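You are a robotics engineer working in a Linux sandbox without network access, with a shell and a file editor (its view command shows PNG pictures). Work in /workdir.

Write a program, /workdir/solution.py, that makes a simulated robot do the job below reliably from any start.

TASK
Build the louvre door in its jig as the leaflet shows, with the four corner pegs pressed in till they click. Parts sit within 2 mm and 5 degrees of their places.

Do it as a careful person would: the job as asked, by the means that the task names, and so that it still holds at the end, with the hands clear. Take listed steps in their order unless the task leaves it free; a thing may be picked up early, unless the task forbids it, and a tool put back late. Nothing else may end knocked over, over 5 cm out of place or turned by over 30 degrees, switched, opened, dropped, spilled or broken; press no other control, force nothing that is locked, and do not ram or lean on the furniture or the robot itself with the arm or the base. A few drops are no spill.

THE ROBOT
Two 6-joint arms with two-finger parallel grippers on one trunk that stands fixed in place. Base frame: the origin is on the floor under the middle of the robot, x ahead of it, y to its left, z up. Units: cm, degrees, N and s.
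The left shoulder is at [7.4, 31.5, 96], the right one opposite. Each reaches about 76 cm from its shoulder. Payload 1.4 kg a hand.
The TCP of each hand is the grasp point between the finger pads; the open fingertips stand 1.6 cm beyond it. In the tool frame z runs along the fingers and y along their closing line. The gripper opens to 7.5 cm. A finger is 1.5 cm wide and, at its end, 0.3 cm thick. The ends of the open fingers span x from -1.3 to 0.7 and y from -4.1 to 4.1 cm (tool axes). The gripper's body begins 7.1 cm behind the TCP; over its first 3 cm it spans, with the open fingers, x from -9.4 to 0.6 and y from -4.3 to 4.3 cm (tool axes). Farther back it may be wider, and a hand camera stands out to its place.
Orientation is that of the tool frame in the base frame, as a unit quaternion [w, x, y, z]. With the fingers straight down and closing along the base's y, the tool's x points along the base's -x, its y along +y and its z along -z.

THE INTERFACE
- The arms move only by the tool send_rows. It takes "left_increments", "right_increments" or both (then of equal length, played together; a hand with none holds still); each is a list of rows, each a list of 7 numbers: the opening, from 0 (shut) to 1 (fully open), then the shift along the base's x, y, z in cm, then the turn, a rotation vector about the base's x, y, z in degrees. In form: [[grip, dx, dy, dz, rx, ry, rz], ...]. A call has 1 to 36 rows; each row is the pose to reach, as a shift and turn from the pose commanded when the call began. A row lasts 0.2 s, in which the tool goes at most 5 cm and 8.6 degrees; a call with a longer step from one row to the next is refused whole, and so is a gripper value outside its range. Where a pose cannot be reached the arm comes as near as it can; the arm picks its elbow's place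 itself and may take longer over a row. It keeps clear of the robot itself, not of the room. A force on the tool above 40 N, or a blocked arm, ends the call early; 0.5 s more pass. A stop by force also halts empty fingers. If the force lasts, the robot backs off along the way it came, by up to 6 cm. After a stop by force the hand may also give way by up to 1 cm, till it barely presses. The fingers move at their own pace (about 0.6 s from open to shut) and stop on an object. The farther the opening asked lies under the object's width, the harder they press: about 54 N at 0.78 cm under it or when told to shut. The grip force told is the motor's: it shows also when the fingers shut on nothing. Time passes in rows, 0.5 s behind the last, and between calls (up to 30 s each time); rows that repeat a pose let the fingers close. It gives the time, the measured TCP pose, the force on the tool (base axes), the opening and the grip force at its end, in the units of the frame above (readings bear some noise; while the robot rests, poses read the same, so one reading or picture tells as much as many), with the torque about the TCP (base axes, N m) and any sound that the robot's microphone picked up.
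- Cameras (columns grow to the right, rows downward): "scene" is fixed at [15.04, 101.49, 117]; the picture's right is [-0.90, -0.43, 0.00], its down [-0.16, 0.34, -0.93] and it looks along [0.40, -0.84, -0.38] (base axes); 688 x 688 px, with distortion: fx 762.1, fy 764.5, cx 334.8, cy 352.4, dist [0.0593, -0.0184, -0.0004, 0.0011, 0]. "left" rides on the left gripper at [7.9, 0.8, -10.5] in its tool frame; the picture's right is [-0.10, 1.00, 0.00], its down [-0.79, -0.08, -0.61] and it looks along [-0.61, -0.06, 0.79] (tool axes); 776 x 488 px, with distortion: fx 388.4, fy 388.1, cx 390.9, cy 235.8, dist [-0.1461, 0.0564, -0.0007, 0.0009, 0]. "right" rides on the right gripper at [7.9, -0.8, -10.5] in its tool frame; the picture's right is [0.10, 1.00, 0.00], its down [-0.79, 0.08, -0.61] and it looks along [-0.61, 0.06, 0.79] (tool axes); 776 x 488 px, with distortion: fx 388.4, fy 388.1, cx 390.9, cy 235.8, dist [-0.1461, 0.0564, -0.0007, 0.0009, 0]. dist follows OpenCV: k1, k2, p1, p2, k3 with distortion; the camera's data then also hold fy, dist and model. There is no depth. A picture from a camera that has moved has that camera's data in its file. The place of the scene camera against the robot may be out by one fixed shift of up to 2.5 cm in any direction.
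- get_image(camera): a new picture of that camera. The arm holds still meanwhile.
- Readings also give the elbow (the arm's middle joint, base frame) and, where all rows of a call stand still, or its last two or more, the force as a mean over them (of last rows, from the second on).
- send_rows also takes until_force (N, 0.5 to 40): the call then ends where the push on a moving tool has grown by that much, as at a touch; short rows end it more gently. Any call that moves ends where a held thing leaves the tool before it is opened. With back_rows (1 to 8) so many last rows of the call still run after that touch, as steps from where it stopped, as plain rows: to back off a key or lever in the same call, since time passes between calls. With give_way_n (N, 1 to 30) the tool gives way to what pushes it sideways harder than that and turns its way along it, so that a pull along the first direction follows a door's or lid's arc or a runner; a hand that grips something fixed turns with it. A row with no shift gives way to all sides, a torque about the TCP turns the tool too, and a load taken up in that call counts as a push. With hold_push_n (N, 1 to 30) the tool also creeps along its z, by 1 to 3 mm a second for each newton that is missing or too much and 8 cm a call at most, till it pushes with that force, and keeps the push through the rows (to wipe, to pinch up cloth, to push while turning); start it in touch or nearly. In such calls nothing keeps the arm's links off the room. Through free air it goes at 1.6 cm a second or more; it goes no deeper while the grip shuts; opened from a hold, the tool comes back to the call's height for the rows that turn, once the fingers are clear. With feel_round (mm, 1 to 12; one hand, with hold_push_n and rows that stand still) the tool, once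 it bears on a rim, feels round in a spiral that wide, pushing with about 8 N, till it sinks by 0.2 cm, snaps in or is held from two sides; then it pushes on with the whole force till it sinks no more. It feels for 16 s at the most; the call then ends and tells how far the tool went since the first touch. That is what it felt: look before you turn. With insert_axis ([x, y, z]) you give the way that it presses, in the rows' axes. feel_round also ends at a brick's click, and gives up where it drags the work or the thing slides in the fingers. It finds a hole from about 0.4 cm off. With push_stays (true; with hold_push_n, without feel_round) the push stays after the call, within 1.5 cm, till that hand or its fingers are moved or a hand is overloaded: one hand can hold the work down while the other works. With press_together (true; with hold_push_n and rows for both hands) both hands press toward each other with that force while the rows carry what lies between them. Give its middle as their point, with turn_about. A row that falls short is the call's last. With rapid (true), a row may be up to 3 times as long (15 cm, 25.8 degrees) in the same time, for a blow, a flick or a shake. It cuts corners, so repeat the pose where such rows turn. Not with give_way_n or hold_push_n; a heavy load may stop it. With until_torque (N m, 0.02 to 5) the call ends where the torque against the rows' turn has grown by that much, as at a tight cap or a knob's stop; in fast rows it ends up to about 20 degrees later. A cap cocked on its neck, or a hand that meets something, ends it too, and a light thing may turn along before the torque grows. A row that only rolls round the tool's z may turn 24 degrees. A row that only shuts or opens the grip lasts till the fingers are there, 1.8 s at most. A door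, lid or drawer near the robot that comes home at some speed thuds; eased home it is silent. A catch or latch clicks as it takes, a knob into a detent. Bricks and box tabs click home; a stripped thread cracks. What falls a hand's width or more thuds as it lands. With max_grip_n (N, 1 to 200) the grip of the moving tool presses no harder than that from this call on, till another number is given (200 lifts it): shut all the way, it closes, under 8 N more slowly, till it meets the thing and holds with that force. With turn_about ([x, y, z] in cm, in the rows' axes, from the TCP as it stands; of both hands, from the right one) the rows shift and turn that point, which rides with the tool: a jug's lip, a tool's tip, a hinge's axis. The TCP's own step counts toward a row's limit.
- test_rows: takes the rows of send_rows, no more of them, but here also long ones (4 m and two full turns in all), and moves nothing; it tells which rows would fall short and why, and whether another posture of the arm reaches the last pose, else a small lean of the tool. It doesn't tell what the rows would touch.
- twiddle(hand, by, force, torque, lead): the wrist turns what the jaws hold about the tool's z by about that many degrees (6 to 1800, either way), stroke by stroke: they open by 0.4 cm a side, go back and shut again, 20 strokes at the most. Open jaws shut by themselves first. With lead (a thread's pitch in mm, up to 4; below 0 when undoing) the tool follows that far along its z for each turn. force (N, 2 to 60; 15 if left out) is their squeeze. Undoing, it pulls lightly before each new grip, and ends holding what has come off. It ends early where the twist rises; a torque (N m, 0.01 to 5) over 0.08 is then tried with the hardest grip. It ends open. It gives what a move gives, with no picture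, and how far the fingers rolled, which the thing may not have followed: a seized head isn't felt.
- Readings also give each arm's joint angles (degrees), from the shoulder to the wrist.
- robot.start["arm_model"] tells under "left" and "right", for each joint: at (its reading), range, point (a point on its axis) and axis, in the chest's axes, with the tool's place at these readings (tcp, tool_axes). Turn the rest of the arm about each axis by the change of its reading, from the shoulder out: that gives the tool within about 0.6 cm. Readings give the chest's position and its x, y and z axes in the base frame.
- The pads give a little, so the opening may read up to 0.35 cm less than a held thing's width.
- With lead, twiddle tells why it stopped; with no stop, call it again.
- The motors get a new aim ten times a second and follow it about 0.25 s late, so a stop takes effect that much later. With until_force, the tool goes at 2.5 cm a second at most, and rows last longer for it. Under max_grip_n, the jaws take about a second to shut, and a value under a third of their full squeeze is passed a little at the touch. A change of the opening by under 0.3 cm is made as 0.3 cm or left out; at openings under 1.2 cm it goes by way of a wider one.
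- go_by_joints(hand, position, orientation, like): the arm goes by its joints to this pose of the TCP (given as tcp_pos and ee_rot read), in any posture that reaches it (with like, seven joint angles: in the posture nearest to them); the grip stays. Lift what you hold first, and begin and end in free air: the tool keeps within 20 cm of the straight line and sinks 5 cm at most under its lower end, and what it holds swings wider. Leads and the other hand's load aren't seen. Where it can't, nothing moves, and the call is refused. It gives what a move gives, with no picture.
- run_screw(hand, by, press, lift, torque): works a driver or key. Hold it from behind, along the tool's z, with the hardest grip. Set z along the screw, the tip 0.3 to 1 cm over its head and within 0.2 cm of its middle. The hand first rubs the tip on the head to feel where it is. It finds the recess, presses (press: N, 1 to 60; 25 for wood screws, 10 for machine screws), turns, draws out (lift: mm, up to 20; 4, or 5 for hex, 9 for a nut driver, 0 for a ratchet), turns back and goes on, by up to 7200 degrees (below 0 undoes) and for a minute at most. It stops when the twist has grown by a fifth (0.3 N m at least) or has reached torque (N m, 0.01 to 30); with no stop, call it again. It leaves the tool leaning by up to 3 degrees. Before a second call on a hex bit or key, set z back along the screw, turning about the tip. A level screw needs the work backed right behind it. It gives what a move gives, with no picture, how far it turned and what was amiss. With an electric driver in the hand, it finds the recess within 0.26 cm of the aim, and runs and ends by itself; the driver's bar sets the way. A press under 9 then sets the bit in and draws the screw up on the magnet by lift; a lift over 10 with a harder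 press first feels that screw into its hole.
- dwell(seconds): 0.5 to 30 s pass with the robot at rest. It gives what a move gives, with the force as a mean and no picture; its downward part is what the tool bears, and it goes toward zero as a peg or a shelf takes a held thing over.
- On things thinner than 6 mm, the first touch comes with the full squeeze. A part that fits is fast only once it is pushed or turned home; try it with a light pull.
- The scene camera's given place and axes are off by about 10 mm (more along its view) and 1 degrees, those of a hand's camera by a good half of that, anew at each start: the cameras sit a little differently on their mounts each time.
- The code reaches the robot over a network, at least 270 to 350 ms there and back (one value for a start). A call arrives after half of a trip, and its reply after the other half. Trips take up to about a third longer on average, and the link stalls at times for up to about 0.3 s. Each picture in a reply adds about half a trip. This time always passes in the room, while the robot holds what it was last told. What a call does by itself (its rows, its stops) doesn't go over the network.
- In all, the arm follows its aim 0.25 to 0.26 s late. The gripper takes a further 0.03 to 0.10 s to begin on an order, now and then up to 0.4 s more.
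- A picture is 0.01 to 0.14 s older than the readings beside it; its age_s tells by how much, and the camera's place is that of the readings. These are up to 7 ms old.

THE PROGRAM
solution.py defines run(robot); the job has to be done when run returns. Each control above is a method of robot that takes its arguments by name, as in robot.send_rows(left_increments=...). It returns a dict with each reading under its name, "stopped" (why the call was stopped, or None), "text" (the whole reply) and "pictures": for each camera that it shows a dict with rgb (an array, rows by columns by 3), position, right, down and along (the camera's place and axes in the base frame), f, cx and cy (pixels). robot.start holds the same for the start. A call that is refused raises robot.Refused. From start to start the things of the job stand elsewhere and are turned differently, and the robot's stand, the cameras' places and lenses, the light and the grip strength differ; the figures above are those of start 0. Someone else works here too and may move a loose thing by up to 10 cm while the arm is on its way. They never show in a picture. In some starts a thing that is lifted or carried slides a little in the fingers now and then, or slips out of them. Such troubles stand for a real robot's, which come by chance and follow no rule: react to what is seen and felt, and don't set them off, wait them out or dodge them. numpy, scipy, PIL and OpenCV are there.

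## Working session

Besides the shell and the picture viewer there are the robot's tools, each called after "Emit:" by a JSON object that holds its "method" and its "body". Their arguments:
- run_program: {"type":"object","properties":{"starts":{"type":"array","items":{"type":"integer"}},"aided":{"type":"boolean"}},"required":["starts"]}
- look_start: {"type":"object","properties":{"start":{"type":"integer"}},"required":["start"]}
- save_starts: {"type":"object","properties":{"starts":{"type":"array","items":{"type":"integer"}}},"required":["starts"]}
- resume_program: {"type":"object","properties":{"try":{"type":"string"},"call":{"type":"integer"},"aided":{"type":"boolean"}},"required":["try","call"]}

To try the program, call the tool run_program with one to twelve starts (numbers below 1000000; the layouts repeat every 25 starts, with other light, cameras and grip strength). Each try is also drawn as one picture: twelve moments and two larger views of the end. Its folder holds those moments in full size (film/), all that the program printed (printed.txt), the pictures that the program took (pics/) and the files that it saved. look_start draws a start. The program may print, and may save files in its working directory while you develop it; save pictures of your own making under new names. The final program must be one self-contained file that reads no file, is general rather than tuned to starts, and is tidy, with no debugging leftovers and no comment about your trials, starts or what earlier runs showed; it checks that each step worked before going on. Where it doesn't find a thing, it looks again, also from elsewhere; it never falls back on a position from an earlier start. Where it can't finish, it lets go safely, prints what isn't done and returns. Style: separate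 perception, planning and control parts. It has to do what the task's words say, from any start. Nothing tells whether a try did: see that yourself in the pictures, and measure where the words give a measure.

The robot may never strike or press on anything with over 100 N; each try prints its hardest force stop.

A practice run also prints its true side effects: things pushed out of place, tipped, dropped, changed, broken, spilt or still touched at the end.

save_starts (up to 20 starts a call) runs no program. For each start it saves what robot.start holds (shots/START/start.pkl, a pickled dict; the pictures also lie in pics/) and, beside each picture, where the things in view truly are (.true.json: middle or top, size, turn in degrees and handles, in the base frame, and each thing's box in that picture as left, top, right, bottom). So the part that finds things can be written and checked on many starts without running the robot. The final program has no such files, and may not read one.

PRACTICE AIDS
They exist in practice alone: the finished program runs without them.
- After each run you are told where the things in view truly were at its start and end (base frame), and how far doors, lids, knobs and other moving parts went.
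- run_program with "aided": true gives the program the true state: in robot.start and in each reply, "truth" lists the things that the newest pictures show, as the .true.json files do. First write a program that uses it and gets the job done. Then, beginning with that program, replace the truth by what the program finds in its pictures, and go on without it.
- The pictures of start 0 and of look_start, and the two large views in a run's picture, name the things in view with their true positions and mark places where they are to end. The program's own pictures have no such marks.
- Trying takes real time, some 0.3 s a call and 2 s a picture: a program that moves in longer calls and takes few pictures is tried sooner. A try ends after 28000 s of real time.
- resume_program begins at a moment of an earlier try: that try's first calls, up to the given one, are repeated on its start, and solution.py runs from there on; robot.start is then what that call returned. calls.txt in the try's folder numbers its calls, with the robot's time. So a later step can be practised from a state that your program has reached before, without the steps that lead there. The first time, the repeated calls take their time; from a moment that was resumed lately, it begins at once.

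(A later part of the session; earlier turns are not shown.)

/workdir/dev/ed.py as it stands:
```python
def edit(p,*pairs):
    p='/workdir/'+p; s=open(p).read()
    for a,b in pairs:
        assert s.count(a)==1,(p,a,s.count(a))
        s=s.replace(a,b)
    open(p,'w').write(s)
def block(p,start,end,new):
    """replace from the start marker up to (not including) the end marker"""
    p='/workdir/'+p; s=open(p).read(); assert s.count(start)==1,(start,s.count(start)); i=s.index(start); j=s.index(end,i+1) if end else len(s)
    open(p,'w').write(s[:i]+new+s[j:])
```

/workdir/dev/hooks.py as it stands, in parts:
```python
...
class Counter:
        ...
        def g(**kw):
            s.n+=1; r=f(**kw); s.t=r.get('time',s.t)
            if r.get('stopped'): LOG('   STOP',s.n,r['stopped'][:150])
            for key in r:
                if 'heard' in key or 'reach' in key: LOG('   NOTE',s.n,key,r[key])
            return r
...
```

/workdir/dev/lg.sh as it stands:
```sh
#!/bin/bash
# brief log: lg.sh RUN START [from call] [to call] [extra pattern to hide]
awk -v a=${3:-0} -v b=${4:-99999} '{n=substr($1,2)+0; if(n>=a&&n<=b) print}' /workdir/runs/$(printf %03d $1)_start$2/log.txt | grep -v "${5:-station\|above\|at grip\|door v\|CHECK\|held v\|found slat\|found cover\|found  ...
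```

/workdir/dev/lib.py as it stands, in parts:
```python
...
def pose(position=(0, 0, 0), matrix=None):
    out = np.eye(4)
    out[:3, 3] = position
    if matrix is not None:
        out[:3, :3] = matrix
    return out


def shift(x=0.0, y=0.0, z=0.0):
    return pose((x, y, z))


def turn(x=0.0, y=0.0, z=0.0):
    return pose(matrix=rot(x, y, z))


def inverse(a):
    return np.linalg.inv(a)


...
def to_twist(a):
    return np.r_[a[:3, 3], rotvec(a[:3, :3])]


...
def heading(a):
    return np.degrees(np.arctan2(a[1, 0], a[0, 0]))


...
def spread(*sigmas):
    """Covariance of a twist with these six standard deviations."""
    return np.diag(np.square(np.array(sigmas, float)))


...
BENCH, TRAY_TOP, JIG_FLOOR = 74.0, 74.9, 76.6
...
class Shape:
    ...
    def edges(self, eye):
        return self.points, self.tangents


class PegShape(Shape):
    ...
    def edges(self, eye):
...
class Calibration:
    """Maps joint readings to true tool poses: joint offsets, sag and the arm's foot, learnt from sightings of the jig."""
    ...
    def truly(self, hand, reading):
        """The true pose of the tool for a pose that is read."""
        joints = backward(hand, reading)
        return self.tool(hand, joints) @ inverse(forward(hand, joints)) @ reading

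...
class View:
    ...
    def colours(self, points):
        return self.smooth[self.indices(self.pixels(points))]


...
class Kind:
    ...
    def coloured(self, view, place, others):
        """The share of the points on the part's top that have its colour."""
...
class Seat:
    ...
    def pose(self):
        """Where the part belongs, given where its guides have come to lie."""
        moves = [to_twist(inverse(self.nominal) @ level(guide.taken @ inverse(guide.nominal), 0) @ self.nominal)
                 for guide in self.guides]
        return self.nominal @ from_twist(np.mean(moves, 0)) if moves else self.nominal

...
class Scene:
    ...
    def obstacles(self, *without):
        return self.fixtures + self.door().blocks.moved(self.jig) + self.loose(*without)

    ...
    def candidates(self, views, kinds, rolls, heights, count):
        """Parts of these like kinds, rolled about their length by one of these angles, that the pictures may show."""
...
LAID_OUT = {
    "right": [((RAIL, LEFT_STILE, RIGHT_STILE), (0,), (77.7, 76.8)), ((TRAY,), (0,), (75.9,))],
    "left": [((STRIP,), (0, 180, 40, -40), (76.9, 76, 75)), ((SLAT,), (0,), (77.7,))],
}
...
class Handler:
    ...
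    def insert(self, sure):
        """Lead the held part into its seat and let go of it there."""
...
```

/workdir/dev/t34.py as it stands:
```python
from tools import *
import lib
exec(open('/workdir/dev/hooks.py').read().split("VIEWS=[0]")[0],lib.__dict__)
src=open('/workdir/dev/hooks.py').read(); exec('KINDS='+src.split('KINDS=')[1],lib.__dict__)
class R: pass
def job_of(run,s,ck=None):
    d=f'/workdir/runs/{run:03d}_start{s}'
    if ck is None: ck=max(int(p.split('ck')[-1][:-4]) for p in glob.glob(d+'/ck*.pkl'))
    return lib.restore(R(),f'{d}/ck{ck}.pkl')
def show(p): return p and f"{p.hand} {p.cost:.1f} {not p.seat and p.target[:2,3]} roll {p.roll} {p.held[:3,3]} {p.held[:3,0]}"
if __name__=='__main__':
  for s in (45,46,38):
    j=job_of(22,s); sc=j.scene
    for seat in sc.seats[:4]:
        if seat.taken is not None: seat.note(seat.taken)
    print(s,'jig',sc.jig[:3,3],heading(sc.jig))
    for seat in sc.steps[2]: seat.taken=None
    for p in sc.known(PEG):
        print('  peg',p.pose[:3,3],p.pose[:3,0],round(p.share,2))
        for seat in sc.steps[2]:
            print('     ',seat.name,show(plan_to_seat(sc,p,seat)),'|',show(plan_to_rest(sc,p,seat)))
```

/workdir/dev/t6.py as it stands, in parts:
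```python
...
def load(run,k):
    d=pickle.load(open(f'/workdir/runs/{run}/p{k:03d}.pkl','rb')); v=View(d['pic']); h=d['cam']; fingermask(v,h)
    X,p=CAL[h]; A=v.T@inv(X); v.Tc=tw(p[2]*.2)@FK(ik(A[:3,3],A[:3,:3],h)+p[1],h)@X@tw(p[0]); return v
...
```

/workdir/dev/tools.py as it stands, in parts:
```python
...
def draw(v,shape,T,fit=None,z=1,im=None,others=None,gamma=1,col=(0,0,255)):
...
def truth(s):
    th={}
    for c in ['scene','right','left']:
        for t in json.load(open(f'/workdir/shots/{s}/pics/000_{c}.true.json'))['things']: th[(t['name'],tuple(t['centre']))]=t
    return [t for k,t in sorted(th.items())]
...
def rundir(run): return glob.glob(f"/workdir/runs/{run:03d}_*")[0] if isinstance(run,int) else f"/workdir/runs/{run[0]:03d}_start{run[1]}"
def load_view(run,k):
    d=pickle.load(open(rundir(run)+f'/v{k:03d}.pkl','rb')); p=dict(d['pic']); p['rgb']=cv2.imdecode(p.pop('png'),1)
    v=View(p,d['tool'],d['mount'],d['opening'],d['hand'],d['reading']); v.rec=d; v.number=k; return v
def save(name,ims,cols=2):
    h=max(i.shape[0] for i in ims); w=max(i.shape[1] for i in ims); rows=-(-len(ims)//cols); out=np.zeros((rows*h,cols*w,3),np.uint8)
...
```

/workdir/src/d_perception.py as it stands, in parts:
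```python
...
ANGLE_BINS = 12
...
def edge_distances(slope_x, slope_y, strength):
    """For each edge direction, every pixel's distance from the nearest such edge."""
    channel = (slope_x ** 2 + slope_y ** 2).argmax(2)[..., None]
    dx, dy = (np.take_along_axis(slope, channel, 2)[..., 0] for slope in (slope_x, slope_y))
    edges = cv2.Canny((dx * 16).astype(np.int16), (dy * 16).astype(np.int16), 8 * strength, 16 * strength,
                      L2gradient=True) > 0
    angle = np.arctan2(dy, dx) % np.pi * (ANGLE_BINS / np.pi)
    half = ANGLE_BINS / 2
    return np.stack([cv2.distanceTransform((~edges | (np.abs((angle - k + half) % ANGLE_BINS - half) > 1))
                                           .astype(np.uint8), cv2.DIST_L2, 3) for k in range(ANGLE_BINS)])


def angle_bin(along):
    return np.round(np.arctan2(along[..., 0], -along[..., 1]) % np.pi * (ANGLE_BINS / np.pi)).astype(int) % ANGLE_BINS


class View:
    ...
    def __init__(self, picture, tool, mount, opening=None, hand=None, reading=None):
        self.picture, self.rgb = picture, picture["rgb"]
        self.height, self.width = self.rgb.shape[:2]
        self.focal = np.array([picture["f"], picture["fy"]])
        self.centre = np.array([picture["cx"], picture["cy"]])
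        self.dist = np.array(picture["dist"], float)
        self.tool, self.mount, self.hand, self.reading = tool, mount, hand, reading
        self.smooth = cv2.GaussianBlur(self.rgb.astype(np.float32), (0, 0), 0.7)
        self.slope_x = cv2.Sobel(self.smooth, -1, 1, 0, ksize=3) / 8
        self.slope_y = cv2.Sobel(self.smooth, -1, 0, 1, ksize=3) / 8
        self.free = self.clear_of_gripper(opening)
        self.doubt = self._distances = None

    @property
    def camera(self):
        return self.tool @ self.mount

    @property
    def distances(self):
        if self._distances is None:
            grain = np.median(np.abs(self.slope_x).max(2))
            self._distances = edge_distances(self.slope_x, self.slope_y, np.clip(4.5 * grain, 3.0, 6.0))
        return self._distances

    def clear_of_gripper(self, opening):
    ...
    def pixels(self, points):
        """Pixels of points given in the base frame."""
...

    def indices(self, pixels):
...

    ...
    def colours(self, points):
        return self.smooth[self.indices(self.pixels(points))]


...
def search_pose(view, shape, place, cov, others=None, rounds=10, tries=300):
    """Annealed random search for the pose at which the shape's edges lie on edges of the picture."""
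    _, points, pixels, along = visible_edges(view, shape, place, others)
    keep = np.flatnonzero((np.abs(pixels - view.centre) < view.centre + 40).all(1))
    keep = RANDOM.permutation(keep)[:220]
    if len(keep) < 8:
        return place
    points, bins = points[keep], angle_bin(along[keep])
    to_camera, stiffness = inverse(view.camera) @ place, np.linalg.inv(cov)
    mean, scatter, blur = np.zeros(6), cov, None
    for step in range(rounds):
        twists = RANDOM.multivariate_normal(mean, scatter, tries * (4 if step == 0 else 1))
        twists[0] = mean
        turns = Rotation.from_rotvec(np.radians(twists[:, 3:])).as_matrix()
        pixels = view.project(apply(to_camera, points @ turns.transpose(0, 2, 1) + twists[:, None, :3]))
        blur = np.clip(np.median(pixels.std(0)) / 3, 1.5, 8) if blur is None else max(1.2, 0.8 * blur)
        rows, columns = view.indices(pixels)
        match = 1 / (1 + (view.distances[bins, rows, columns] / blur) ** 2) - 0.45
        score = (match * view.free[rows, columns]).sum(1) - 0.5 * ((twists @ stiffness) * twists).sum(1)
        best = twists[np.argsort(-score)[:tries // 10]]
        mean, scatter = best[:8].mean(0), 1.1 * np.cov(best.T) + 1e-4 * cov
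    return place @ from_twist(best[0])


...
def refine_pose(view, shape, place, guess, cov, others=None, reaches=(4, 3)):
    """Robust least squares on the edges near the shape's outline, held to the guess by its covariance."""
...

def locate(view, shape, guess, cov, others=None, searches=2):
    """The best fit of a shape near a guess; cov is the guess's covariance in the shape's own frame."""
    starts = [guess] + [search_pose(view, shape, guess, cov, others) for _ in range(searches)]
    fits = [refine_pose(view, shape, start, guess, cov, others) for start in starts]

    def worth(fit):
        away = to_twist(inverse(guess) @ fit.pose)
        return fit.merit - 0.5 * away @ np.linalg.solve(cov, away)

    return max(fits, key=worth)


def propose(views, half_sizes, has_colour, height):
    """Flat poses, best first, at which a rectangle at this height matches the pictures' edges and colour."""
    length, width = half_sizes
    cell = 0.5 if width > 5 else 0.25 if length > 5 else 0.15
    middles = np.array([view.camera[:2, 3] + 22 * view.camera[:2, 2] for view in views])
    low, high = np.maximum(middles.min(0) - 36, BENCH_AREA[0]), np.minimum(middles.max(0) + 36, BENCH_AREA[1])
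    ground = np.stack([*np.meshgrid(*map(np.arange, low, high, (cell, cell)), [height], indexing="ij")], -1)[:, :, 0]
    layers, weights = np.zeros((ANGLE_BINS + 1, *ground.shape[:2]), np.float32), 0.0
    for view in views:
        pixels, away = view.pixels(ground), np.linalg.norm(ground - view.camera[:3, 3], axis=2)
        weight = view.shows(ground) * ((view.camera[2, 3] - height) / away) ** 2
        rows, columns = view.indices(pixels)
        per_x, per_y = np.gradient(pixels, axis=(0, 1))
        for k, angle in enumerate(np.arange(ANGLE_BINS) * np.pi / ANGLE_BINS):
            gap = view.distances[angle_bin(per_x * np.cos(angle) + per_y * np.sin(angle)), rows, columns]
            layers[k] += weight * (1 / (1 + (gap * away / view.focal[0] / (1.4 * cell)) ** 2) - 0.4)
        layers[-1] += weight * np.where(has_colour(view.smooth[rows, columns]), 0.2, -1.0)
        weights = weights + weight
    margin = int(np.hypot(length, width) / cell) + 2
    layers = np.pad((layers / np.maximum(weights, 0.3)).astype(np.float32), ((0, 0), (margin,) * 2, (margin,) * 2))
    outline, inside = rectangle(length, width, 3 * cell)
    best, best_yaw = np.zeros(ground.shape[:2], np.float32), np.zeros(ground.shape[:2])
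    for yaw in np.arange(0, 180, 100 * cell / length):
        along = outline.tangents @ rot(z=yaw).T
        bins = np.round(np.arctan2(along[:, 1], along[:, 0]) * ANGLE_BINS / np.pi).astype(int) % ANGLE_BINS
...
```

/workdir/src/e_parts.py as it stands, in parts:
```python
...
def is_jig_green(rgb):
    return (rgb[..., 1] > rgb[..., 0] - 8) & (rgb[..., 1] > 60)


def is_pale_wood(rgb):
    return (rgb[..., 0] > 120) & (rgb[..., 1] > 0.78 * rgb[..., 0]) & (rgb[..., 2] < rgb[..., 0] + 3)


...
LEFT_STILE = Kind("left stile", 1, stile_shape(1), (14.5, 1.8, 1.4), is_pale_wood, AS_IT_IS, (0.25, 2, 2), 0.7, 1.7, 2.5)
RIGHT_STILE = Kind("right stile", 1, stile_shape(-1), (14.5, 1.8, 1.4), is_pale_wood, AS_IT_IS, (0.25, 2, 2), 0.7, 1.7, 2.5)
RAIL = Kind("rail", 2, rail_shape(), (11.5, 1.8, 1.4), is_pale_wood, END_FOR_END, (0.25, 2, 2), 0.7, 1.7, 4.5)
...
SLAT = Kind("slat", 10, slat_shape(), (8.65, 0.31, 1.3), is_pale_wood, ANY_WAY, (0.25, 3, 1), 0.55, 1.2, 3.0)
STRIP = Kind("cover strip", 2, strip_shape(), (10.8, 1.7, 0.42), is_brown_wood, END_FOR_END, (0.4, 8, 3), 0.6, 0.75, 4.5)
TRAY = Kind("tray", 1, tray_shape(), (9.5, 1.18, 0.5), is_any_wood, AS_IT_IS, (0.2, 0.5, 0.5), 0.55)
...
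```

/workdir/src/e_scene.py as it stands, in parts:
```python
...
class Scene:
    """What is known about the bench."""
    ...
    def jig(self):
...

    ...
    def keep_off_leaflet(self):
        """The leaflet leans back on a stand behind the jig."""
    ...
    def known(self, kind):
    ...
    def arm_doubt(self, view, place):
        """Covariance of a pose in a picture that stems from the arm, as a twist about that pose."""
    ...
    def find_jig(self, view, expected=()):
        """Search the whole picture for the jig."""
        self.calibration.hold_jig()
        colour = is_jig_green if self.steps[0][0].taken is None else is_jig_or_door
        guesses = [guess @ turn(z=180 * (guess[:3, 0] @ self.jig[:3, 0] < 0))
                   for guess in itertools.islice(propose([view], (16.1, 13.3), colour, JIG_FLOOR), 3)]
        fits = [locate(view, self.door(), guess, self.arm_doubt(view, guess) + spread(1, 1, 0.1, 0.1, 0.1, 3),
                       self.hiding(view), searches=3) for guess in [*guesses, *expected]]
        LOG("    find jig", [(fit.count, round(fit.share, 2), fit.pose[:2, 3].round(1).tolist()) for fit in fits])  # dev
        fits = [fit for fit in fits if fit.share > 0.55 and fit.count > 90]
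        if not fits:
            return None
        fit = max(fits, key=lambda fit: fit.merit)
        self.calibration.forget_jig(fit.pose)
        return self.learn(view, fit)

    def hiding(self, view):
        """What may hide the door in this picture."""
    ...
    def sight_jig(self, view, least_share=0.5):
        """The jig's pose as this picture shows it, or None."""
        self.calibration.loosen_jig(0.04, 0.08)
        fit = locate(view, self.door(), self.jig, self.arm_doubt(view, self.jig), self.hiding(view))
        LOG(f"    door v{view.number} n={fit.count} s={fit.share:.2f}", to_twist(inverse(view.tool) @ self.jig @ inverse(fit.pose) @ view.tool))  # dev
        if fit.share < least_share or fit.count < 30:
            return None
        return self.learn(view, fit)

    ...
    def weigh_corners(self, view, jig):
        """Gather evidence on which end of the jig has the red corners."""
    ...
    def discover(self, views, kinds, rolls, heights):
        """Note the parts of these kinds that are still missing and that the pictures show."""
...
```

```bash
cd /workdir && for s in 50 51 53 56 58; do echo $s $(ls runs/026_start$s | wc -l) $(tail -1 runs/026_start$s/log.txt 2>/dev/null | cut -c1-60); done; ls -la --time-style=full-iso runs/026_start*/log.txt | awk '{print $7,$9}' | cut -c1-9,19-; ls -la --time-style=full-iso runs/026_start*/v000.pkl | awk '{print $7,$9}'| cut -c1-9,19-; for s in 55 57 60 61; do echo == $s; dev/lg.sh 26 $s 0 999 | grep "peg?\|jig" ; done
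```

```text
50 43 [53] CHECKPOINT
51 29 [27] CHECKPOINT
53 39 [53] CHECKPOINT
56 43 [53] CHECKPOINT
58 43 [53] CHECKPOINT
09:38:37. runs/026_start50/log.txt
09:35:50. runs/026_start51/log.txt
09:51:23. runs/026_start52/log.txt
09:39:23. runs/026_start53/log.txt
09:50:36. runs/026_start54/log.txt
09:51:17. runs/026_start55/log.txt
09:38:52. runs/026_start56/log.txt
09:51:01. runs/026_start57/log.txt
09:38:45. runs/026_start58/log.txt
09:35:50. runs/026_start59/log.txt
09:51:30. runs/026_start60/log.txt
09:51:28. runs/026_start61/log.txt
09:34:48. runs/026_start50/v000.pkl
09:35:02. runs/026_start51/v000.pkl
09:35:04. runs/026_start52/v000.pkl
09:35:14. runs/026_start53/v000.pkl
09:35:01. runs/026_start54/v000.pkl
09:35:16. runs/026_start55/v000.pkl
09:35:02. runs/026_start56/v000.pkl
09:34:48. runs/026_start57/v000.pkl
09:34:47. runs/026_start58/v000.pkl
09:35:16. runs/026_start59/v000.pkl
09:34:48. runs/026_start60/v000.pkl
09:35:17. runs/026_start61/v000.pkl
== 55
[6] find jig [(187, 0.77, [47.4, -0.6]), (162, 0.5, [45.5, 27.8]), (80, 0.45, [50.9, -24.5])]
[27] jig [47.15 -0.71 76.6 ] 0.2810784076035823 27.23491
[79] peg? [ 63.6 -35.81 75.54] 0.81 4 132 -> [ 63.55 -35.74 76.04] 0.83 2 [35, 36]
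[84] peg? [ 51.39 -48.41 74.95] 0.8 4 121 -> [ 51.46 -48.38 75.09] 0.83 2 [37, 38]
[88] peg? [ 50.25 -52.56 74.84] 0.77 4 117 -> [ 50.33 -52.56 74.82] 0.67 2 [39, 40]
[92] peg? [ 42.92 -51.46 75.18] 0.74 3 69 -> [ 43.05 -51.84 75.45] 0.79 2 [41, 42]
[97] peg? [ 63.92 -45.9 74.46] 0.63 3 25 -> [ 63.92 -45.9 74.46] 0.28 0 [43, 44]
[102] peg? [ 69.62 -27.05 75.2 ] 0.44 3 0 -> [ 69.57 -27.02 75.28] 0.36 1 [45, 46]
== 57
[6] find jig [(194, 0.72, [46.2, 12.8]), (50, 0.29, [43.6, -15.2]), (47, 0.41, [49.2, -27.1])]
[27] jig [47.27 15.11 76.6 ] 1.3636712011944483 20.166325
[78] peg? [ 61.56 -25.99 75.29] 0.82 4 102 -> [ 61.28 -26.32 75.44] 0.78 2 [35, 36]
[82] peg? [ 34.07 -30.58 75.07] 0.8 3 77 -> [ 34.01 -30.55 75.03] 0.93 2 [37, 38]
[86] peg? [ 46.99 -35.67 74.81] 0.72 3 67 -> [ 47.07 -35.95 75.03] 0.94 2 [39, 40]
[90] peg? [ 76.67 -28.57 75.47] 0.49 2 11 -> [ 76.63 -29.15 75.4 ] 0.17 1 [41, 42]
[94] peg? [ 30.45 -24.61 74.89] 0.47 3 5 -> [ 30.39 -24.62 74.91] 0.6 2 [43, 44]
[98] peg? [ 64.7 -19.11 75.01] 0.45 1 2 -> [ 64.7 -19.08 74.98] 0.45 1 [45, 46]
[102] peg? [ 30.5 -22.57 74.95] 0.44 2 -2 -> [ 30.38 -22.61 74.89] 0.45 2 [47, 48]
== 60
[6] find jig [(114, 0.4, [39.1, 11.3]), (46, 0.34, [37.4, -18.1]), (119, 0.42, [67.7, 9.4])]
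[9] find jig [(110, 0.44, [39.4, 6.6]), (153, 0.5, [36.9, -19.5]), (46, 0.4, [31.4, 30.3])]
[12] find jig [(140, 0.42, [33.7, 5.6]), (97, 0.38, [37.4, -21.7]), (47, 0.34, [36.1, -35.7])]
[15] find jig [(117, 0.52, [39.9, 5.9]), (127, 0.43, [70.1, 11.0]), (75, 0.38, [37.1, -17.5])]
[18] find jig [(152, 0.77, [36.4, 8.4]), (58, 0.41, [39.8, -21.5]), (66, 0.35, [66.1, 7.5])]
[39] jig [38.14 9.12 76.6 ] 0.06893996987625466 26.149704
[90] peg? [ 54.25 -25.84 75.34] 0.75 4 93 -> [ 54.14 -25.76 75.89] 0.89 2 [39, 40]
[94] peg? [ 53.48 -31.34 75.59] 0.74 4 91 -> [ 53.42 -31.4 76.1 ] 0.94 2 [41, 42]
[98] peg? [ 23.08 -25.94 75.02] 0.9 3 74 -> [ 22.99 -25.97 75.16] 0.95 2 [43, 44]
[102] peg? [ 22.85 -41.82 74.77] 0.7 2 36 -> [ 22.82 -42.06 75.11] 0.85 2 [45, 46]
[106] peg? [ 53.46 -37.01 74.48] 0.51 4 11 -> [ 53.28 -36.74 74.63] 0.58 2 [47, 48]
[110] peg? [ 21.05 -20.37 74.68] 0.45 2 2 -> [ 21.05 -20.37 74.68] 0.39 0 [49, 50]
== 61
[6] find jig [(221, 0.82, [43.1, 13.2]), (74, 0.47, [43.1, -16.4]), (50, 0.36, [19.5, 19.2])]
[27] jig [42.29 14.59 76.6 ] 0.7920388291160271 26.232456
[78] peg? [ 59.67 -29.75 75.36] 0.79 4 124 -> [ 59.61 -29.59 75.3 ] 0.72 2 [35, 36]
[82] peg? [ 37.01 -36.4 74.88] 0.81 4 123 -> [ 37.07 -36.56 75.31] 0.84 2 [37, 38]
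[86] peg? [ 47.73 -35.77 74.85] 0.72 4 106 -> [ 47.8 -35.93 74.63] 0.84 2 [39, 40]
[90] peg? [ 60.63 -17.88 74.98] 0.8 4 92 -> [ 60.61 -17.82 75.01] 0.7 2 [41, 42]
[94] peg? [ 21.63 -40.61 74.91] 0.52 1 5 -> [ 21.63 -40.61 74.91] -0.03 0 [43, 44]
[98] peg? [ 21.52 -35.92 74.82] 0.48 2 4 -> [ 21.52 -35.92 74.82] 0.02 0 [45, 46]
```

```bash
cd /workdir && cat > /tmp/e.py <<'EOF'
import sys; sys.path.insert(0,'/workdir/dev')
from ed import *
block('src/d_perception.py','def locate(','def propose(','''def locate(view, shape, guess, cov, others=None, searches=2, enough=None):
    """The best fit of a shape near a guess; cov is the guess's covariance in the shape's own frame.

    With `enough`, the search is repeated for a while till the picture shows that share of the edges.
    """
    def worth(fit):
        away = to_twist(inverse(guess) @ fit.pose)
        return fit.merit - 0.5 * away @ np.linalg.solve(cov, away)

    best = refine_pose(view, shape, guess, guess, cov, others)
    for count in range(searches if enough is None else 8 * searches):
        if count >= searches and best.share > enough:
            break
        start = search_pose(view, shape, guess, cov, others)
        reaches = (4, 3) if count < searches else (12, 8, 5, 3)
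        best = max(best, refine_pose(view, shape, start, guess, cov, others, reaches), key=worth)
    return best


''')
edit('src/d_perception.py',
('''    """For each edge direction, every pixel's distance from the nearest such edge."""''','''    """For each edge direction, every pixel's distance from the nearest such edge, in quarters of a pixel."""'''),
('''    return np.stack([cv2.distanceTransform((~edges | (np.abs((angle - k + half) % ANGLE_BINS - half) > 1))
                                           .astype(np.uint8), cv2.DIST_L2, 3) for k in range(ANGLE_BINS)])
''','''    gaps = ((~edges | (np.abs((angle - k + half) % ANGLE_BINS - half) > 1)).astype(np.uint8) for k in range(ANGLE_BINS))
    return np.stack([cv2.convertScaleAbs(cv2.distanceTransform(gap, cv2.DIST_L2, 3), alpha=4) for gap in gaps])
'''),
('''        self.smooth = cv2.GaussianBlur(self.rgb.astype(np.float32), (0, 0), 0.7)
        self.slope_x = cv2.Sobel(self.smooth, -1, 1, 0, ksize=3) / 8
        self.slope_y = cv2.Sobel(self.smooth, -1, 0, 1, ksize=3) / 8
''','''        smooth = cv2.GaussianBlur(self.rgb.astype(np.float32), (0, 0), 0.7)
        self.slope_x = cv2.Sobel(smooth, -1, 1, 0, ksize=3) / 8
        self.slope_y = cv2.Sobel(smooth, -1, 0, 1, ksize=3) / 8
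        self.balanced = without_cast(smooth)
'''),
('''    @property
    def distances(self):
        if self._distances is None:''','''    def edge_distance(self, bins, rows, columns):
        if self._distances is None:'''),
("        return self._distances\n","        return self._distances[bins, rows, columns] / 4\n"),
("view.distances[bins, rows, columns]","view.edge_distance(bins, rows, columns)"),
("view.distances[angle_bin(per_x * np.cos(angle) + per_y * np.sin(angle)), rows, columns]","view.edge_distance(angle_bin(per_x * np.cos(angle) + per_y * np.sin(angle)), rows, columns)"),
("return self.smooth[self.indices(self.pixels(points))]","return self.balanced[self.indices(self.pixels(points))].astype(float)"),
("has_colour(view.smooth[rows, columns])","has_colour(view.balanced[rows, columns].astype(np.float32))"),
('''def angle_bin(''','''def without_cast(image):
    """The picture with colours such that the gripper's body, at its lower edge, has its usual warm black."""
    body = np.median(image[400:440, 230:540].reshape(-1, 3), 0) + 1
    gains = np.clip(np.array([1.16, 1, 0.86]) * body[1] / body, 0.75, 1.3).astype(np.float32)
    return (255 - 255 * (1 - image.clip(0, 255) / 255) ** gains).astype(np.uint8)


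def angle_bin('''))
edit('src/e_parts.py',("(rgb[..., 0] > 120) & (rgb[..., 1] > 0.78 * rgb[..., 0]) & (rgb[..., 2] < rgb[..., 0] + 3)",
"(rgb[..., 0] > 110) & (rgb[..., 1] > 0.68 * rgb[..., 0]) & (rgb[..., 1:].max(-1) < rgb[..., 0] + 7)"),
("(rgb[..., 1] > rgb[..., 0] - 8) & (rgb[..., 1] > 60)","(rgb[..., 1] > rgb[..., 0] - 4) & (rgb[..., 1] > 60)"))
edit('src/e_scene.py',('''self.arm_doubt(view, guess) + spread(1, 1, 0.1, 0.1, 0.1, 3),
                       self.hiding(view), searches=3)''','''self.arm_doubt(view, guess) + spread(2.5, 2.5, 0.1, 0.1, 0.1, 5),
                       self.hiding(view), searches=3, enough=0.76)'''),
("self.arm_doubt(view, self.jig), self.hiding(view))","self.arm_doubt(view, self.jig), self.hiding(view), enough=0.72)"),
("if fit.share > 0.55 and fit.count > 90","if fit.share > 0.6 and fit.count > 90"))
EOF
python3 /tmp/e.py && dev/build.sh && cd dev && cat > rep.py <<'EOF'
from t34 import *
def cks(run): return sorted(int(p.split('ck')[-1][:-4]) for p in glob.glob(rundir(run)+'/ck*.pkl'))
def calls(run): return [pickle.load(open(p,'rb'))['call'] for p in sorted(glob.glob(rundir(run)+'/v*.pkl'))]
def lv(run,k,cal):
    v=load_view(run,k); v.tool=cal.truly(v.hand,v.reading); return v
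def calibrate(run,verbose=False):
    C=calls(run); ck=cks(run)[0]; cal=Calibration(); sc=Scene(cal); found=False; out=[]
    lib.LOG=lambda *a:out.append(a)
    for k in range(2,len(C)):
        if C[k]>ck: break
        v=lv(run,k,cal)
        if not found: found=sc.find_jig(v) is not None
        elif (J:=sc.sight_jig(v)) is None: sc.find_jig(v,[sc.jig])
        else: sc.weigh_corners(v,J)
    print(run,'jig',sc.jig[:2,3],round(heading(sc.jig),1),' '.join((a[0].split('s=')[1]+f'/{np.linalg.norm(a[1][3:]):.1f}') if 'door' in a[0] else 'F'+str(max(x[1] for x in a[1])) for a in out))
    return sc
def survey(run,sc):
    C=calls(run); ck=cks(run)
    if len(ck)<2: return
    lib.LOG=lambda *a:None; sc.keep_off_leaflet()
    V=[lv(run,k,sc.calibration) for k in range(len(C)) if ck[0]<C[k]<=ck[1]]
    for h in ('right','left'):
        for kinds,rolls,heights in LAID_OUT[h]: sc.discover([v for v in V if v.hand==h],kinds,rolls,heights)
    tr=truth(run[1]%25); Jt=[t for t in tr if 'jig' in t['name']][0]; Jt=shift(*Jt['centre'][:2],76.6)@turn(z=(Jt['yaw']+180)%180-90); M=Jt@inverse(sc.jig)
    row=[]
    for kind in (LEFT_STILE,RIGHT_STILE,RAIL,STRIP,SLAT,TRAY):
        key={'left stile':'left slotted','right stile':'right slotted','rail':'rail','cover strip':'strip','slat':'slat','tray':'XX'}[kind.name]
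        T=np.array([t['centre'] for t in tr if key in t['name']]).reshape(-1,3); ps=sc.known(kind)
        d=[np.linalg.norm(T-(M@p.pose)[:3,3],axis=1).min(initial=9) for p in ps]
        row.append(f"{kind.name[:7]} {len(ps)}/{kind.count} s>{min([p.share for p in ps],default=0):.2f} off {np.sort(d)[::-1][:2].round(1) if kind is not TRAY else ''}")
    print('      ',' | '.join(row))
if __name__=='__main__':
    for a in sys.argv[2:]:
        run=tuple(map(int,a.split(':'))); t=time.time(); sc=calibrate(run)
        if 's' in sys.argv[1]: survey(run,sc)
EOF
time (python3 rep.py s 26:59 26:54 26:52 26:60 26:50 26:51 & python3 rep.py s 26:53 26:55 26:56 26:57 26:58 26:61 ; wait)
```

```text
(26, 59) jig [42.9   3.46] -1.0 F0.48 F0.87 0.69/3.8 0.86/0.1 0.71/0.3
(26, 54) jig [47.9   2.99] -1.5 F0.75 0.77/0.2 0.73/1.1 0.77/0.4 0.79/0.1 0.80/0.3 0.76/0.1 0.87/0.2 0.79/3.5 0.80/0.9 0.85/0.2 0.80/0.2 0.89/0.2
       left st 0/1 s>0.00 off [] | right s 0/1 s>0.00 off [] | rail 0/2 s>0.00 off [] | cover s 2/2 s>0.80 off [0.7 0.6] | slat 10/10 s>0.67 off [2.9 0.4] | tray 1/1 s>0.91 off 
(26, 52) jig [46.56 15.57] 2.2 F0.73 0.78/0.2 0.76/0.2 0.82/0.2 0.81/0.3 0.88/0.2 0.85/5.7 0.77/0.2 0.79/0.5 0.78/0.4 0.84/0.7
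       left st 1/1 s>0.87 off [0.3] | right s 0/1 s>0.00 off [] | rail 2/2 s>0.86 off [0.4 0.4] | cover s 2/2 s>0.66 off [1. 1.] | slat 2/10 s>0.57 off [0.3 0.3] | tray 1/1 s>0.98 off 
(26, 60) jig [38.21  9.06] 0.1 F0.49 F0.86 0.74/1.5 0.84/0.4 0.78/0.4 0.77/0.4 0.79/0.6 0.81/0.5 0.80/0.5 0.88/0.3 0.81/0.2 0.77/0.4 0.80/0.2 0.75/0.3 0.86/0.4
       left st 1/1 s>0.87 off [0.2] | right s 1/1 s>0.89 off [0.2] | rail 2/2 s>0.95 off [0.2 0.2] | cover s 2/2 s>0.81 off [0.7 0.7] | slat 10/10 s>0.74 off [3.4 0.4] | tray 1/1 s>0.97 off 
(26, 50) jig [48.53 14.15] 3.9 F0.76 0.79/0.3 0.72/0.4 0.82/0.4 0.79/0.3 0.90/0.4 0.84/2.9 0.76/0.9 0.78/0.2 0.81/0.4 0.85/0.2
       left st 1/1 s>0.89 off [0.2] | right s 1/1 s>0.94 off [0.3] | rail 2/2 s>0.94 off [0.3 0.2] | cover s 2/2 s>0.74 off [0.7 0.7] | slat 10/10 s>0.72 off [3.2 0.4] | tray 1/1 s>0.99 off 
(26, 51) jig [41.35 14.29] 0.4 F0.85 0.77/0.5 0.80/0.3 0.84/0.1 0.82/0.2 0.89/0.2 0.78/3.5 0.84/0.3 0.78/0.4 0.81/0.4 0.85/0.2
(26, 53) jig [47.79 13.67] -0.1 F0.7 0.81/0.3 0.70/0.6 0.77/0.3 0.75/0.2 0.89/0.3 0.71/2.6 0.76/0.8 0.79/0.3 0.77/0.4 0.85/0.2
       left st 1/1 s>0.89 off [0.3] | right s 1/1 s>0.93 off [0.3] | rail 2/2 s>0.92 off [0.3 0.3] | cover s 2/2 s>0.74 off [0.7 0.7] | slat 10/10 s>0.65 off [3.1 0.4] | tray 1/1 s>0.98 off 
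(26, 55) jig [47.27 -0.85] 0.2 F0.77 0.79/0.2 0.83/0.9 0.79/0.2 0.80/0.3 0.88/0.2 0.77/2.2 0.75/0.4 0.75/0.3 0.80/0.2 0.83/0.2
       left st 1/1 s>0.93 off [0.3] | right s 1/1 s>0.95 off [0.4] | rail 2/2 s>0.94 off [0.4 0.4] | cover s 2/2 s>0.76 off [0.6 0.5] | slat 10/10 s>0.60 off [3.  0.5] | tray 1/1 s>0.99 off 
(26, 56) jig [37.11  4.19] -0.4 F0.83 0.75/0.4 0.83/0.6 0.81/0.5 0.85/0.6 0.88/0.4 0.79/3.4 0.78/0.3 0.79/0.4 0.79/0.3 0.84/0.2
       left st 1/1 s>0.92 off [0.2] | right s 1/1 s>0.96 off [0.2] | rail 2/2 s>0.95 off [0.2 0.2] | cover s 2/2 s>0.76 off [0.7 0.7] | slat 10/10 s>0.60 off [3.2 0.4] | tray 1/1 s>0.98 off 
(26, 57) jig [47.28 15.15] 1.4 F0.73 0.77/0.3 0.72/0.2 0.78/0.5 0.76/0.2 0.91/0.4 0.80/2.3 0.75/0.6 0.77/0.5 0.79/0.4 0.81/0.2
       left st 1/1 s>0.89 off [0.4] | right s 1/1 s>0.95 off [0.3] | rail 2/2 s>0.89 off [0.3 0.3] | cover s 2/2 s>0.80 off [0.6 0.5] | slat 10/10 s>0.66 off [3.1 0.5] | tray 1/1 s>0.98 off 
(26, 58) jig [32.68 13.74] -0.3 F0.81 0.85/0.8 0.83/0.5 0.79/0.2 0.73/0.4 0.90/0.4 0.80/3.7 0.78/0.5 0.78/0.6 0.74/0.5 0.87/0.4
       left st 1/1 s>0.91 off [0.4] | right s 1/1 s>0.96 off [0.3] | rail 2/2 s>0.94 off [0.6 0.4] | cover s 2/2 s>0.86 off [0.8 0.6] | slat 10/10 s>0.63 off [3.2 0.3] | tray 1/1 s>0.98 off 
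(26, 61) jig [42.29 14.6 ] 0.8 F0.82 0.76/0.6 0.80/0.1 0.80/0.6 0.77/0.3 0.90/0.3 0.85/2.6 0.79/0.8 0.78/0.1 0.79/0.2 0.88/0.3
       left st 1/1 s>0.93 off [0.2] | right s 1/1 s>0.96 off [0.2] | rail 2/2 s>0.91 off [0.3 0.2] | cover s 2/2 s>0.80 off [0.7 0.6] | slat 10/10 s>0.64 off [3.2 0.4] | tray 1/1 s>0.98 off 
real	3m7.717s
user	5m34.385s
sys	0m0.728s
```

```bash
cd /workdir/dev && cat > t42.py <<'EOF'
from rep import *
for run in ((26,59),(26,60)):
    v=lv(run,2,Calibration())
    print([(g[:2,3].round(1),round(heading(g))) for g in itertools.islice(propose([v],(16.1,13.3),is_jig_green,JIG_FLOOR),3)])
ims=[]
for run,h,i in (((26,54),'right',0),((26,52),'right',0),((26,52),'left',1)):
    sc=calibrate(run); C=calls(run); ck=cks(run); lib.LOG=lambda *a:None
    V=[lv(run,k,sc.calibration) for k in range(len(C)) if ck[0]<C[k]<=ck[1]]; V=[v for v in V if v.hand==h]
    kinds,rolls,heights=LAID_OUT[h][i]
    for p in sorted(sc.candidates(V,kinds,rolls,heights,7 if i==0 else 13),key=lambda p:-p.merit)[:9]:
        print('   ',p.kind.name,p.pose[:3,3],round(heading(p.pose)),round(p.share,2),p.looks,round(p.merit),[round(p.kind.coloured(v,p.pose,sc.obstacles()),1) for v in V[:4]],[np.median(v.colours(p.spine+(0,0,1.2)),0).astype(int).tolist() for v in V[:2]])
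    ims.append(V[1].balanced); ims.append(V[2].rgb)
save('/tmp/a.png',ims,2)
EOF
python3 t42.py
```

```text
[(array([44. ,  4.8]), 87), (array([41. , 36.3]), 90), (array([74.5, -2.2]), 81)]
[(array([40. ,  7.4]), 90), (array([63.5, 11.9]), 6), (array([ 39.5, -24.6]), 93)]
(26, 54) jig [47.9   2.99] -1.5 F0.75 0.77/0.2 0.73/1.1 0.77/0.4 0.79/0.1 0.80/0.3 0.76/0.1 0.87/0.2 0.79/3.5 0.79/0.9 0.86/0.2 0.80/0.2 0.89/0.2
    left stile [ 47.38 -16.72  76.26] -1 0.48 3 47 [1.0, np.float64(0.9), np.float64(0.9), 1.0] [[252, 254, 254], [241, 250, 229]]
    left stile [ 47.35 -16.69  76.11] -1 0.47 3 27 [1.0, np.float64(0.9), np.float64(0.9), 1.0] [[252, 254, 253], [241, 253, 233]]
    rail [48.48 16.34 76.28] 177 0.5 2 17 [1.0, np.float64(1.0), 1.0, 1.0] [[138, 126, 108], [126, 114, 97]]
    rail [54.03 17.19 75.39] 0 0.45 3 3 [1.0, 1.0, 1.0, 1.0] [[149, 137, 116], [127, 115, 97]]
    rail [38.67 17.98 75.39] 175 0.43 1 -3 [1.0, 1.0, 1.0, 1.0] [[135, 122, 103], [216, 248, 212]]
    rail [39.32 16.64 76.29] 178 0.4 2 -11 [1.0, 1.0, 1.0, 1.0] [[139, 126, 107], [216, 248, 212]]
    rail [ 17.25 -33.09  75.4 ] 107 0.26 0 -21 [1.0, 1.0, 1.0, 1.0] [[59, 42, 33], [181, 131, 86]]
    rail [ 45.78 -40.56  75.06] -1 0.38 2 -37 [1.0, 1.0, 1.0, 1.0] [[241, 210, 152], [218, 173, 108]]
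    rail [ 47.29 -32.51  75.05] -1 0.39 3 -39 [1.0, 1.0, 1.0, 1.0] [[165, 161, 150], [146, 140, 129]]
(26, 52) jig [46.55 15.58] 2.2 F0.72 0.78/0.4 0.76/0.3 0.82/0.2 0.81/0.3 0.88/0.3 0.85/5.7 0.77/0.2 0.79/0.5 0.78/0.4 0.84/0.7
    left stile [47.09 -4.13 76.29] 2 0.84 4 463 [1.0, 1.0, 1.0, 1.0] [[250, 254, 254], [231, 232, 216]]
    left stile [47.08 -4.08 76.18] 2 0.82 4 440 [1.0, 1.0, 1.0, 1.0] [[250, 254, 254], [231, 232, 216]]
    rail [ 47.81 -23.58  76.26] 2 0.96 4 380 [1.0, 1.0, 1.0, 1.0] [[252, 254, 238], [232, 231, 210]]
    rail [ 47.8  -23.55  76.12] 2 0.93 4 360 [1.0, 1.0, 1.0, 1.0] [[252, 254, 238], [232, 233, 213]]
    rail [ 47.57 -17.16  76.26] 2 0.86 4 326 [1.0, 1.0, 1.0, 1.0] [[251, 254, 250], [231, 232, 213]]
    rail [ 47.55 -17.14  76.13] 2 0.84 4 309 [1.0, 1.0, 1.0, 1.0] [[251, 254, 250], [231, 232, 212]]
    right stile [ 47.38 -10.56  76.32] 2 0.61 3 180 [1.0, 1.0, 1.0, 1.0] [[65, 45, 37], [232, 233, 216]]
    right stile [ 47.39 -10.58  76.21] 2 0.58 3 145 [1.0, 1.0, 1.0, 1.0] [[66, 45, 37], [232, 233, 216]]
    right stile [ 47.25 -10.53  76.13] 2 0.47 2 21 [1.0, 1.0, 1.0, 1.0] [[66, 44, 38], [231, 233, 219]]
(26, 52) jig [46.55 15.57] 2.2 F0.72 0.78/0.4 0.76/0.3 0.82/0.2 0.81/0.3 0.88/0.2 0.85/5.7 0.77/0.2 0.79/0.5 0.78/0.4 0.84/0.7
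    slat [39.95 43.17 76.49] 97 0.65 3 92 [1.0, 1.0, np.float64(0.8), 1.0] [[217, 203, 154], [111, 98, 83]]
    slat [36.7  42.8  76.55] 97 0.6 2 73 [1.0, 1.0, np.float64(0.4), 1.0] [[254, 253, 198], [106, 90, 75]]
    slat [19.   46.63 76.4 ] 127 0.35 0 -29 [1.0, 1.0, 1.0, 1.0] [[159, 104, 65], [109, 94, 78]]
    slat [25.5  54.88 76.4 ] 84 0.32 0 -35 [1.0, 1.0, 1.0, 1.0] [[177, 156, 135], [171, 113, 99]]
    slat [20.75 50.13 76.4 ] 113 0.33 0 -35 [1.0, 1.0, 1.0, 1.0] [[158, 103, 67], [113, 88, 73]]
    slat [22.25 57.88 76.4 ] 72 0.28 0 -36 [1.0, 1.0, 1.0, 1.0] [[178, 156, 140], [196, 142, 98]]
    slat [23.25 57.38 76.4 ] 84 0.27 0 -38 [1.0, 1.0, 1.0, 1.0] [[179, 132, 84], [185, 129, 88]]
    slat [24.5  59.63 76.4 ] 101 0.21 0 -45 [1.0, 1.0, 1.0, 1.0] [[187, 139, 125], [198, 143, 99]]
    slat [18.   51.38 76.4 ] 72 0.24 0 -45 [1.0, 1.0, 1.0, 1.0] [[172, 114, 72], [178, 130, 85]]
```

```bash
cd /workdir/dev && cat > t43.py <<'EOF'
from rep import *
ims=[]
for run,h,kind,T in (((26,54),'right',LEFT_STILE,shift(47.38,-16.72,76.26)@turn(z=-1)),((26,52),'right',RIGHT_STILE,shift(47.38,-10.56,76.3)@turn(z=2))):
    sc=calibrate(run); C=calls(run); ck=cks(run); lib.LOG=lambda *a:None
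    V=[lv(run,k,sc.calibration) for k in range(len(C)) if ck[0]<C[k]<=ck[1]]; V=[v for v in V if v.hand==h]
    for v in V:
        f=locate(v,kind.shape,T,spread(.5,.5,.3,1,1,1)+sc.arm_doubt(v,T),sc.obstacles(),searches=4)
        print(v.number,f.count,round(f.share,2),to_twist(inverse(T)@f.pose),np.sqrt(np.diag(sc.arm_doubt(v,T))))
        if v is V[0] or v is V[-1]: ims.append(draw(v,kind.shape,f.pose,f))
save('/tmp/a.png',ims,2)
EOF
python3 t43.py
```

```text
(26, 54) jig [47.9   2.99] -1.5 F0.75 0.77/0.2 0.73/1.1 0.77/0.4 0.79/0.1 0.80/0.3 0.76/0.1 0.87/0.2 0.79/3.5 0.79/0.9 0.86/0.2 0.80/0.2 0.89/0.2
15 114 0.9 [-0.14  0.08 -0.08  0.64 -0.15 -0.2 ] [0.23 0.2  0.26 0.28 0.36 0.28]
16 122 0.91 [-0.06 -0.11  0.07  0.73  0.16 -0.6 ] [0.21 0.19 0.15 0.28 0.27 0.28]
17 65 0.9 [-0.02 -0.07  0.14  0.26  0.24 -0.88] [0.21 0.21 0.14 0.3  0.27 0.28]
18 104 0.94 [-0.13 -0.05 -0.11  0.61 -0.06 -0.39] [0.29 0.27 0.21 0.45 0.29 0.28]
19 210 0.93 [-0.11 -0.32 -0.2   0.5  -0.06 -0.54] [0.3  0.27 0.21 0.47 0.31 0.28]
20 220 0.94 [-0.2  -0.29 -0.3   0.81  0.01 -0.4 ] [0.33 0.31 0.28 0.53 0.41 0.28]
21 90 0.9 [-0.02 -0.09 -0.05  0.6  -0.12 -0.13] [0.26 0.23 0.18 0.39 0.29 0.28]
22 197 0.87 [ 0.12  0.12  0.04  0.53 -0.26 -0.34] [0.2  0.18 0.15 0.29 0.26 0.28]
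(26, 52) jig [46.55 15.58] 2.2 F0.73 0.78/0.4 0.76/0.3 0.82/0.2 0.81/0.3 0.88/0.2 0.85/5.7 0.77/0.2 0.79/0.5 0.78/0.4 0.84/0.7
13 85 0.92 [-0.15  0.09  0.02 -0.33 -0.04  0.23] [0.21 0.2  0.2  0.27 0.28 0.28]
14 111 0.86 [ 0.06 -0.04 -0.02 -0.57  0.03  0.06] [0.2  0.17 0.14 0.25 0.25 0.28]
15 63 0.86 [ 0.21 -0.08  0.03 -0.06 -0.11 -0.22] [0.2  0.19 0.13 0.26 0.25 0.28]
16 78 0.97 [ 0.03 -0.01 -0.    0.36 -0.08  0.19] [0.26 0.24 0.19 0.39 0.29 0.28]
17 149 0.97 [-0.12 -0.06  0.06  0.23  0.17  0.19] [0.27 0.23 0.18 0.39 0.31 0.28]
18 132 1.0 [-0.21  0.1   0.02  0.35 -0.21  0.23] [0.28 0.24 0.26 0.39 0.4  0.28]
19 135 0.96 [-0.06 -0.04 -0.01  0.27  0.12  0.45] [0.24 0.19 0.16 0.32 0.29 0.28]
20 161 0.96 [0.05 0.08 0.02 0.14 0.2  0.34] [0.19 0.16 0.14 0.25 0.25 0.28]
```

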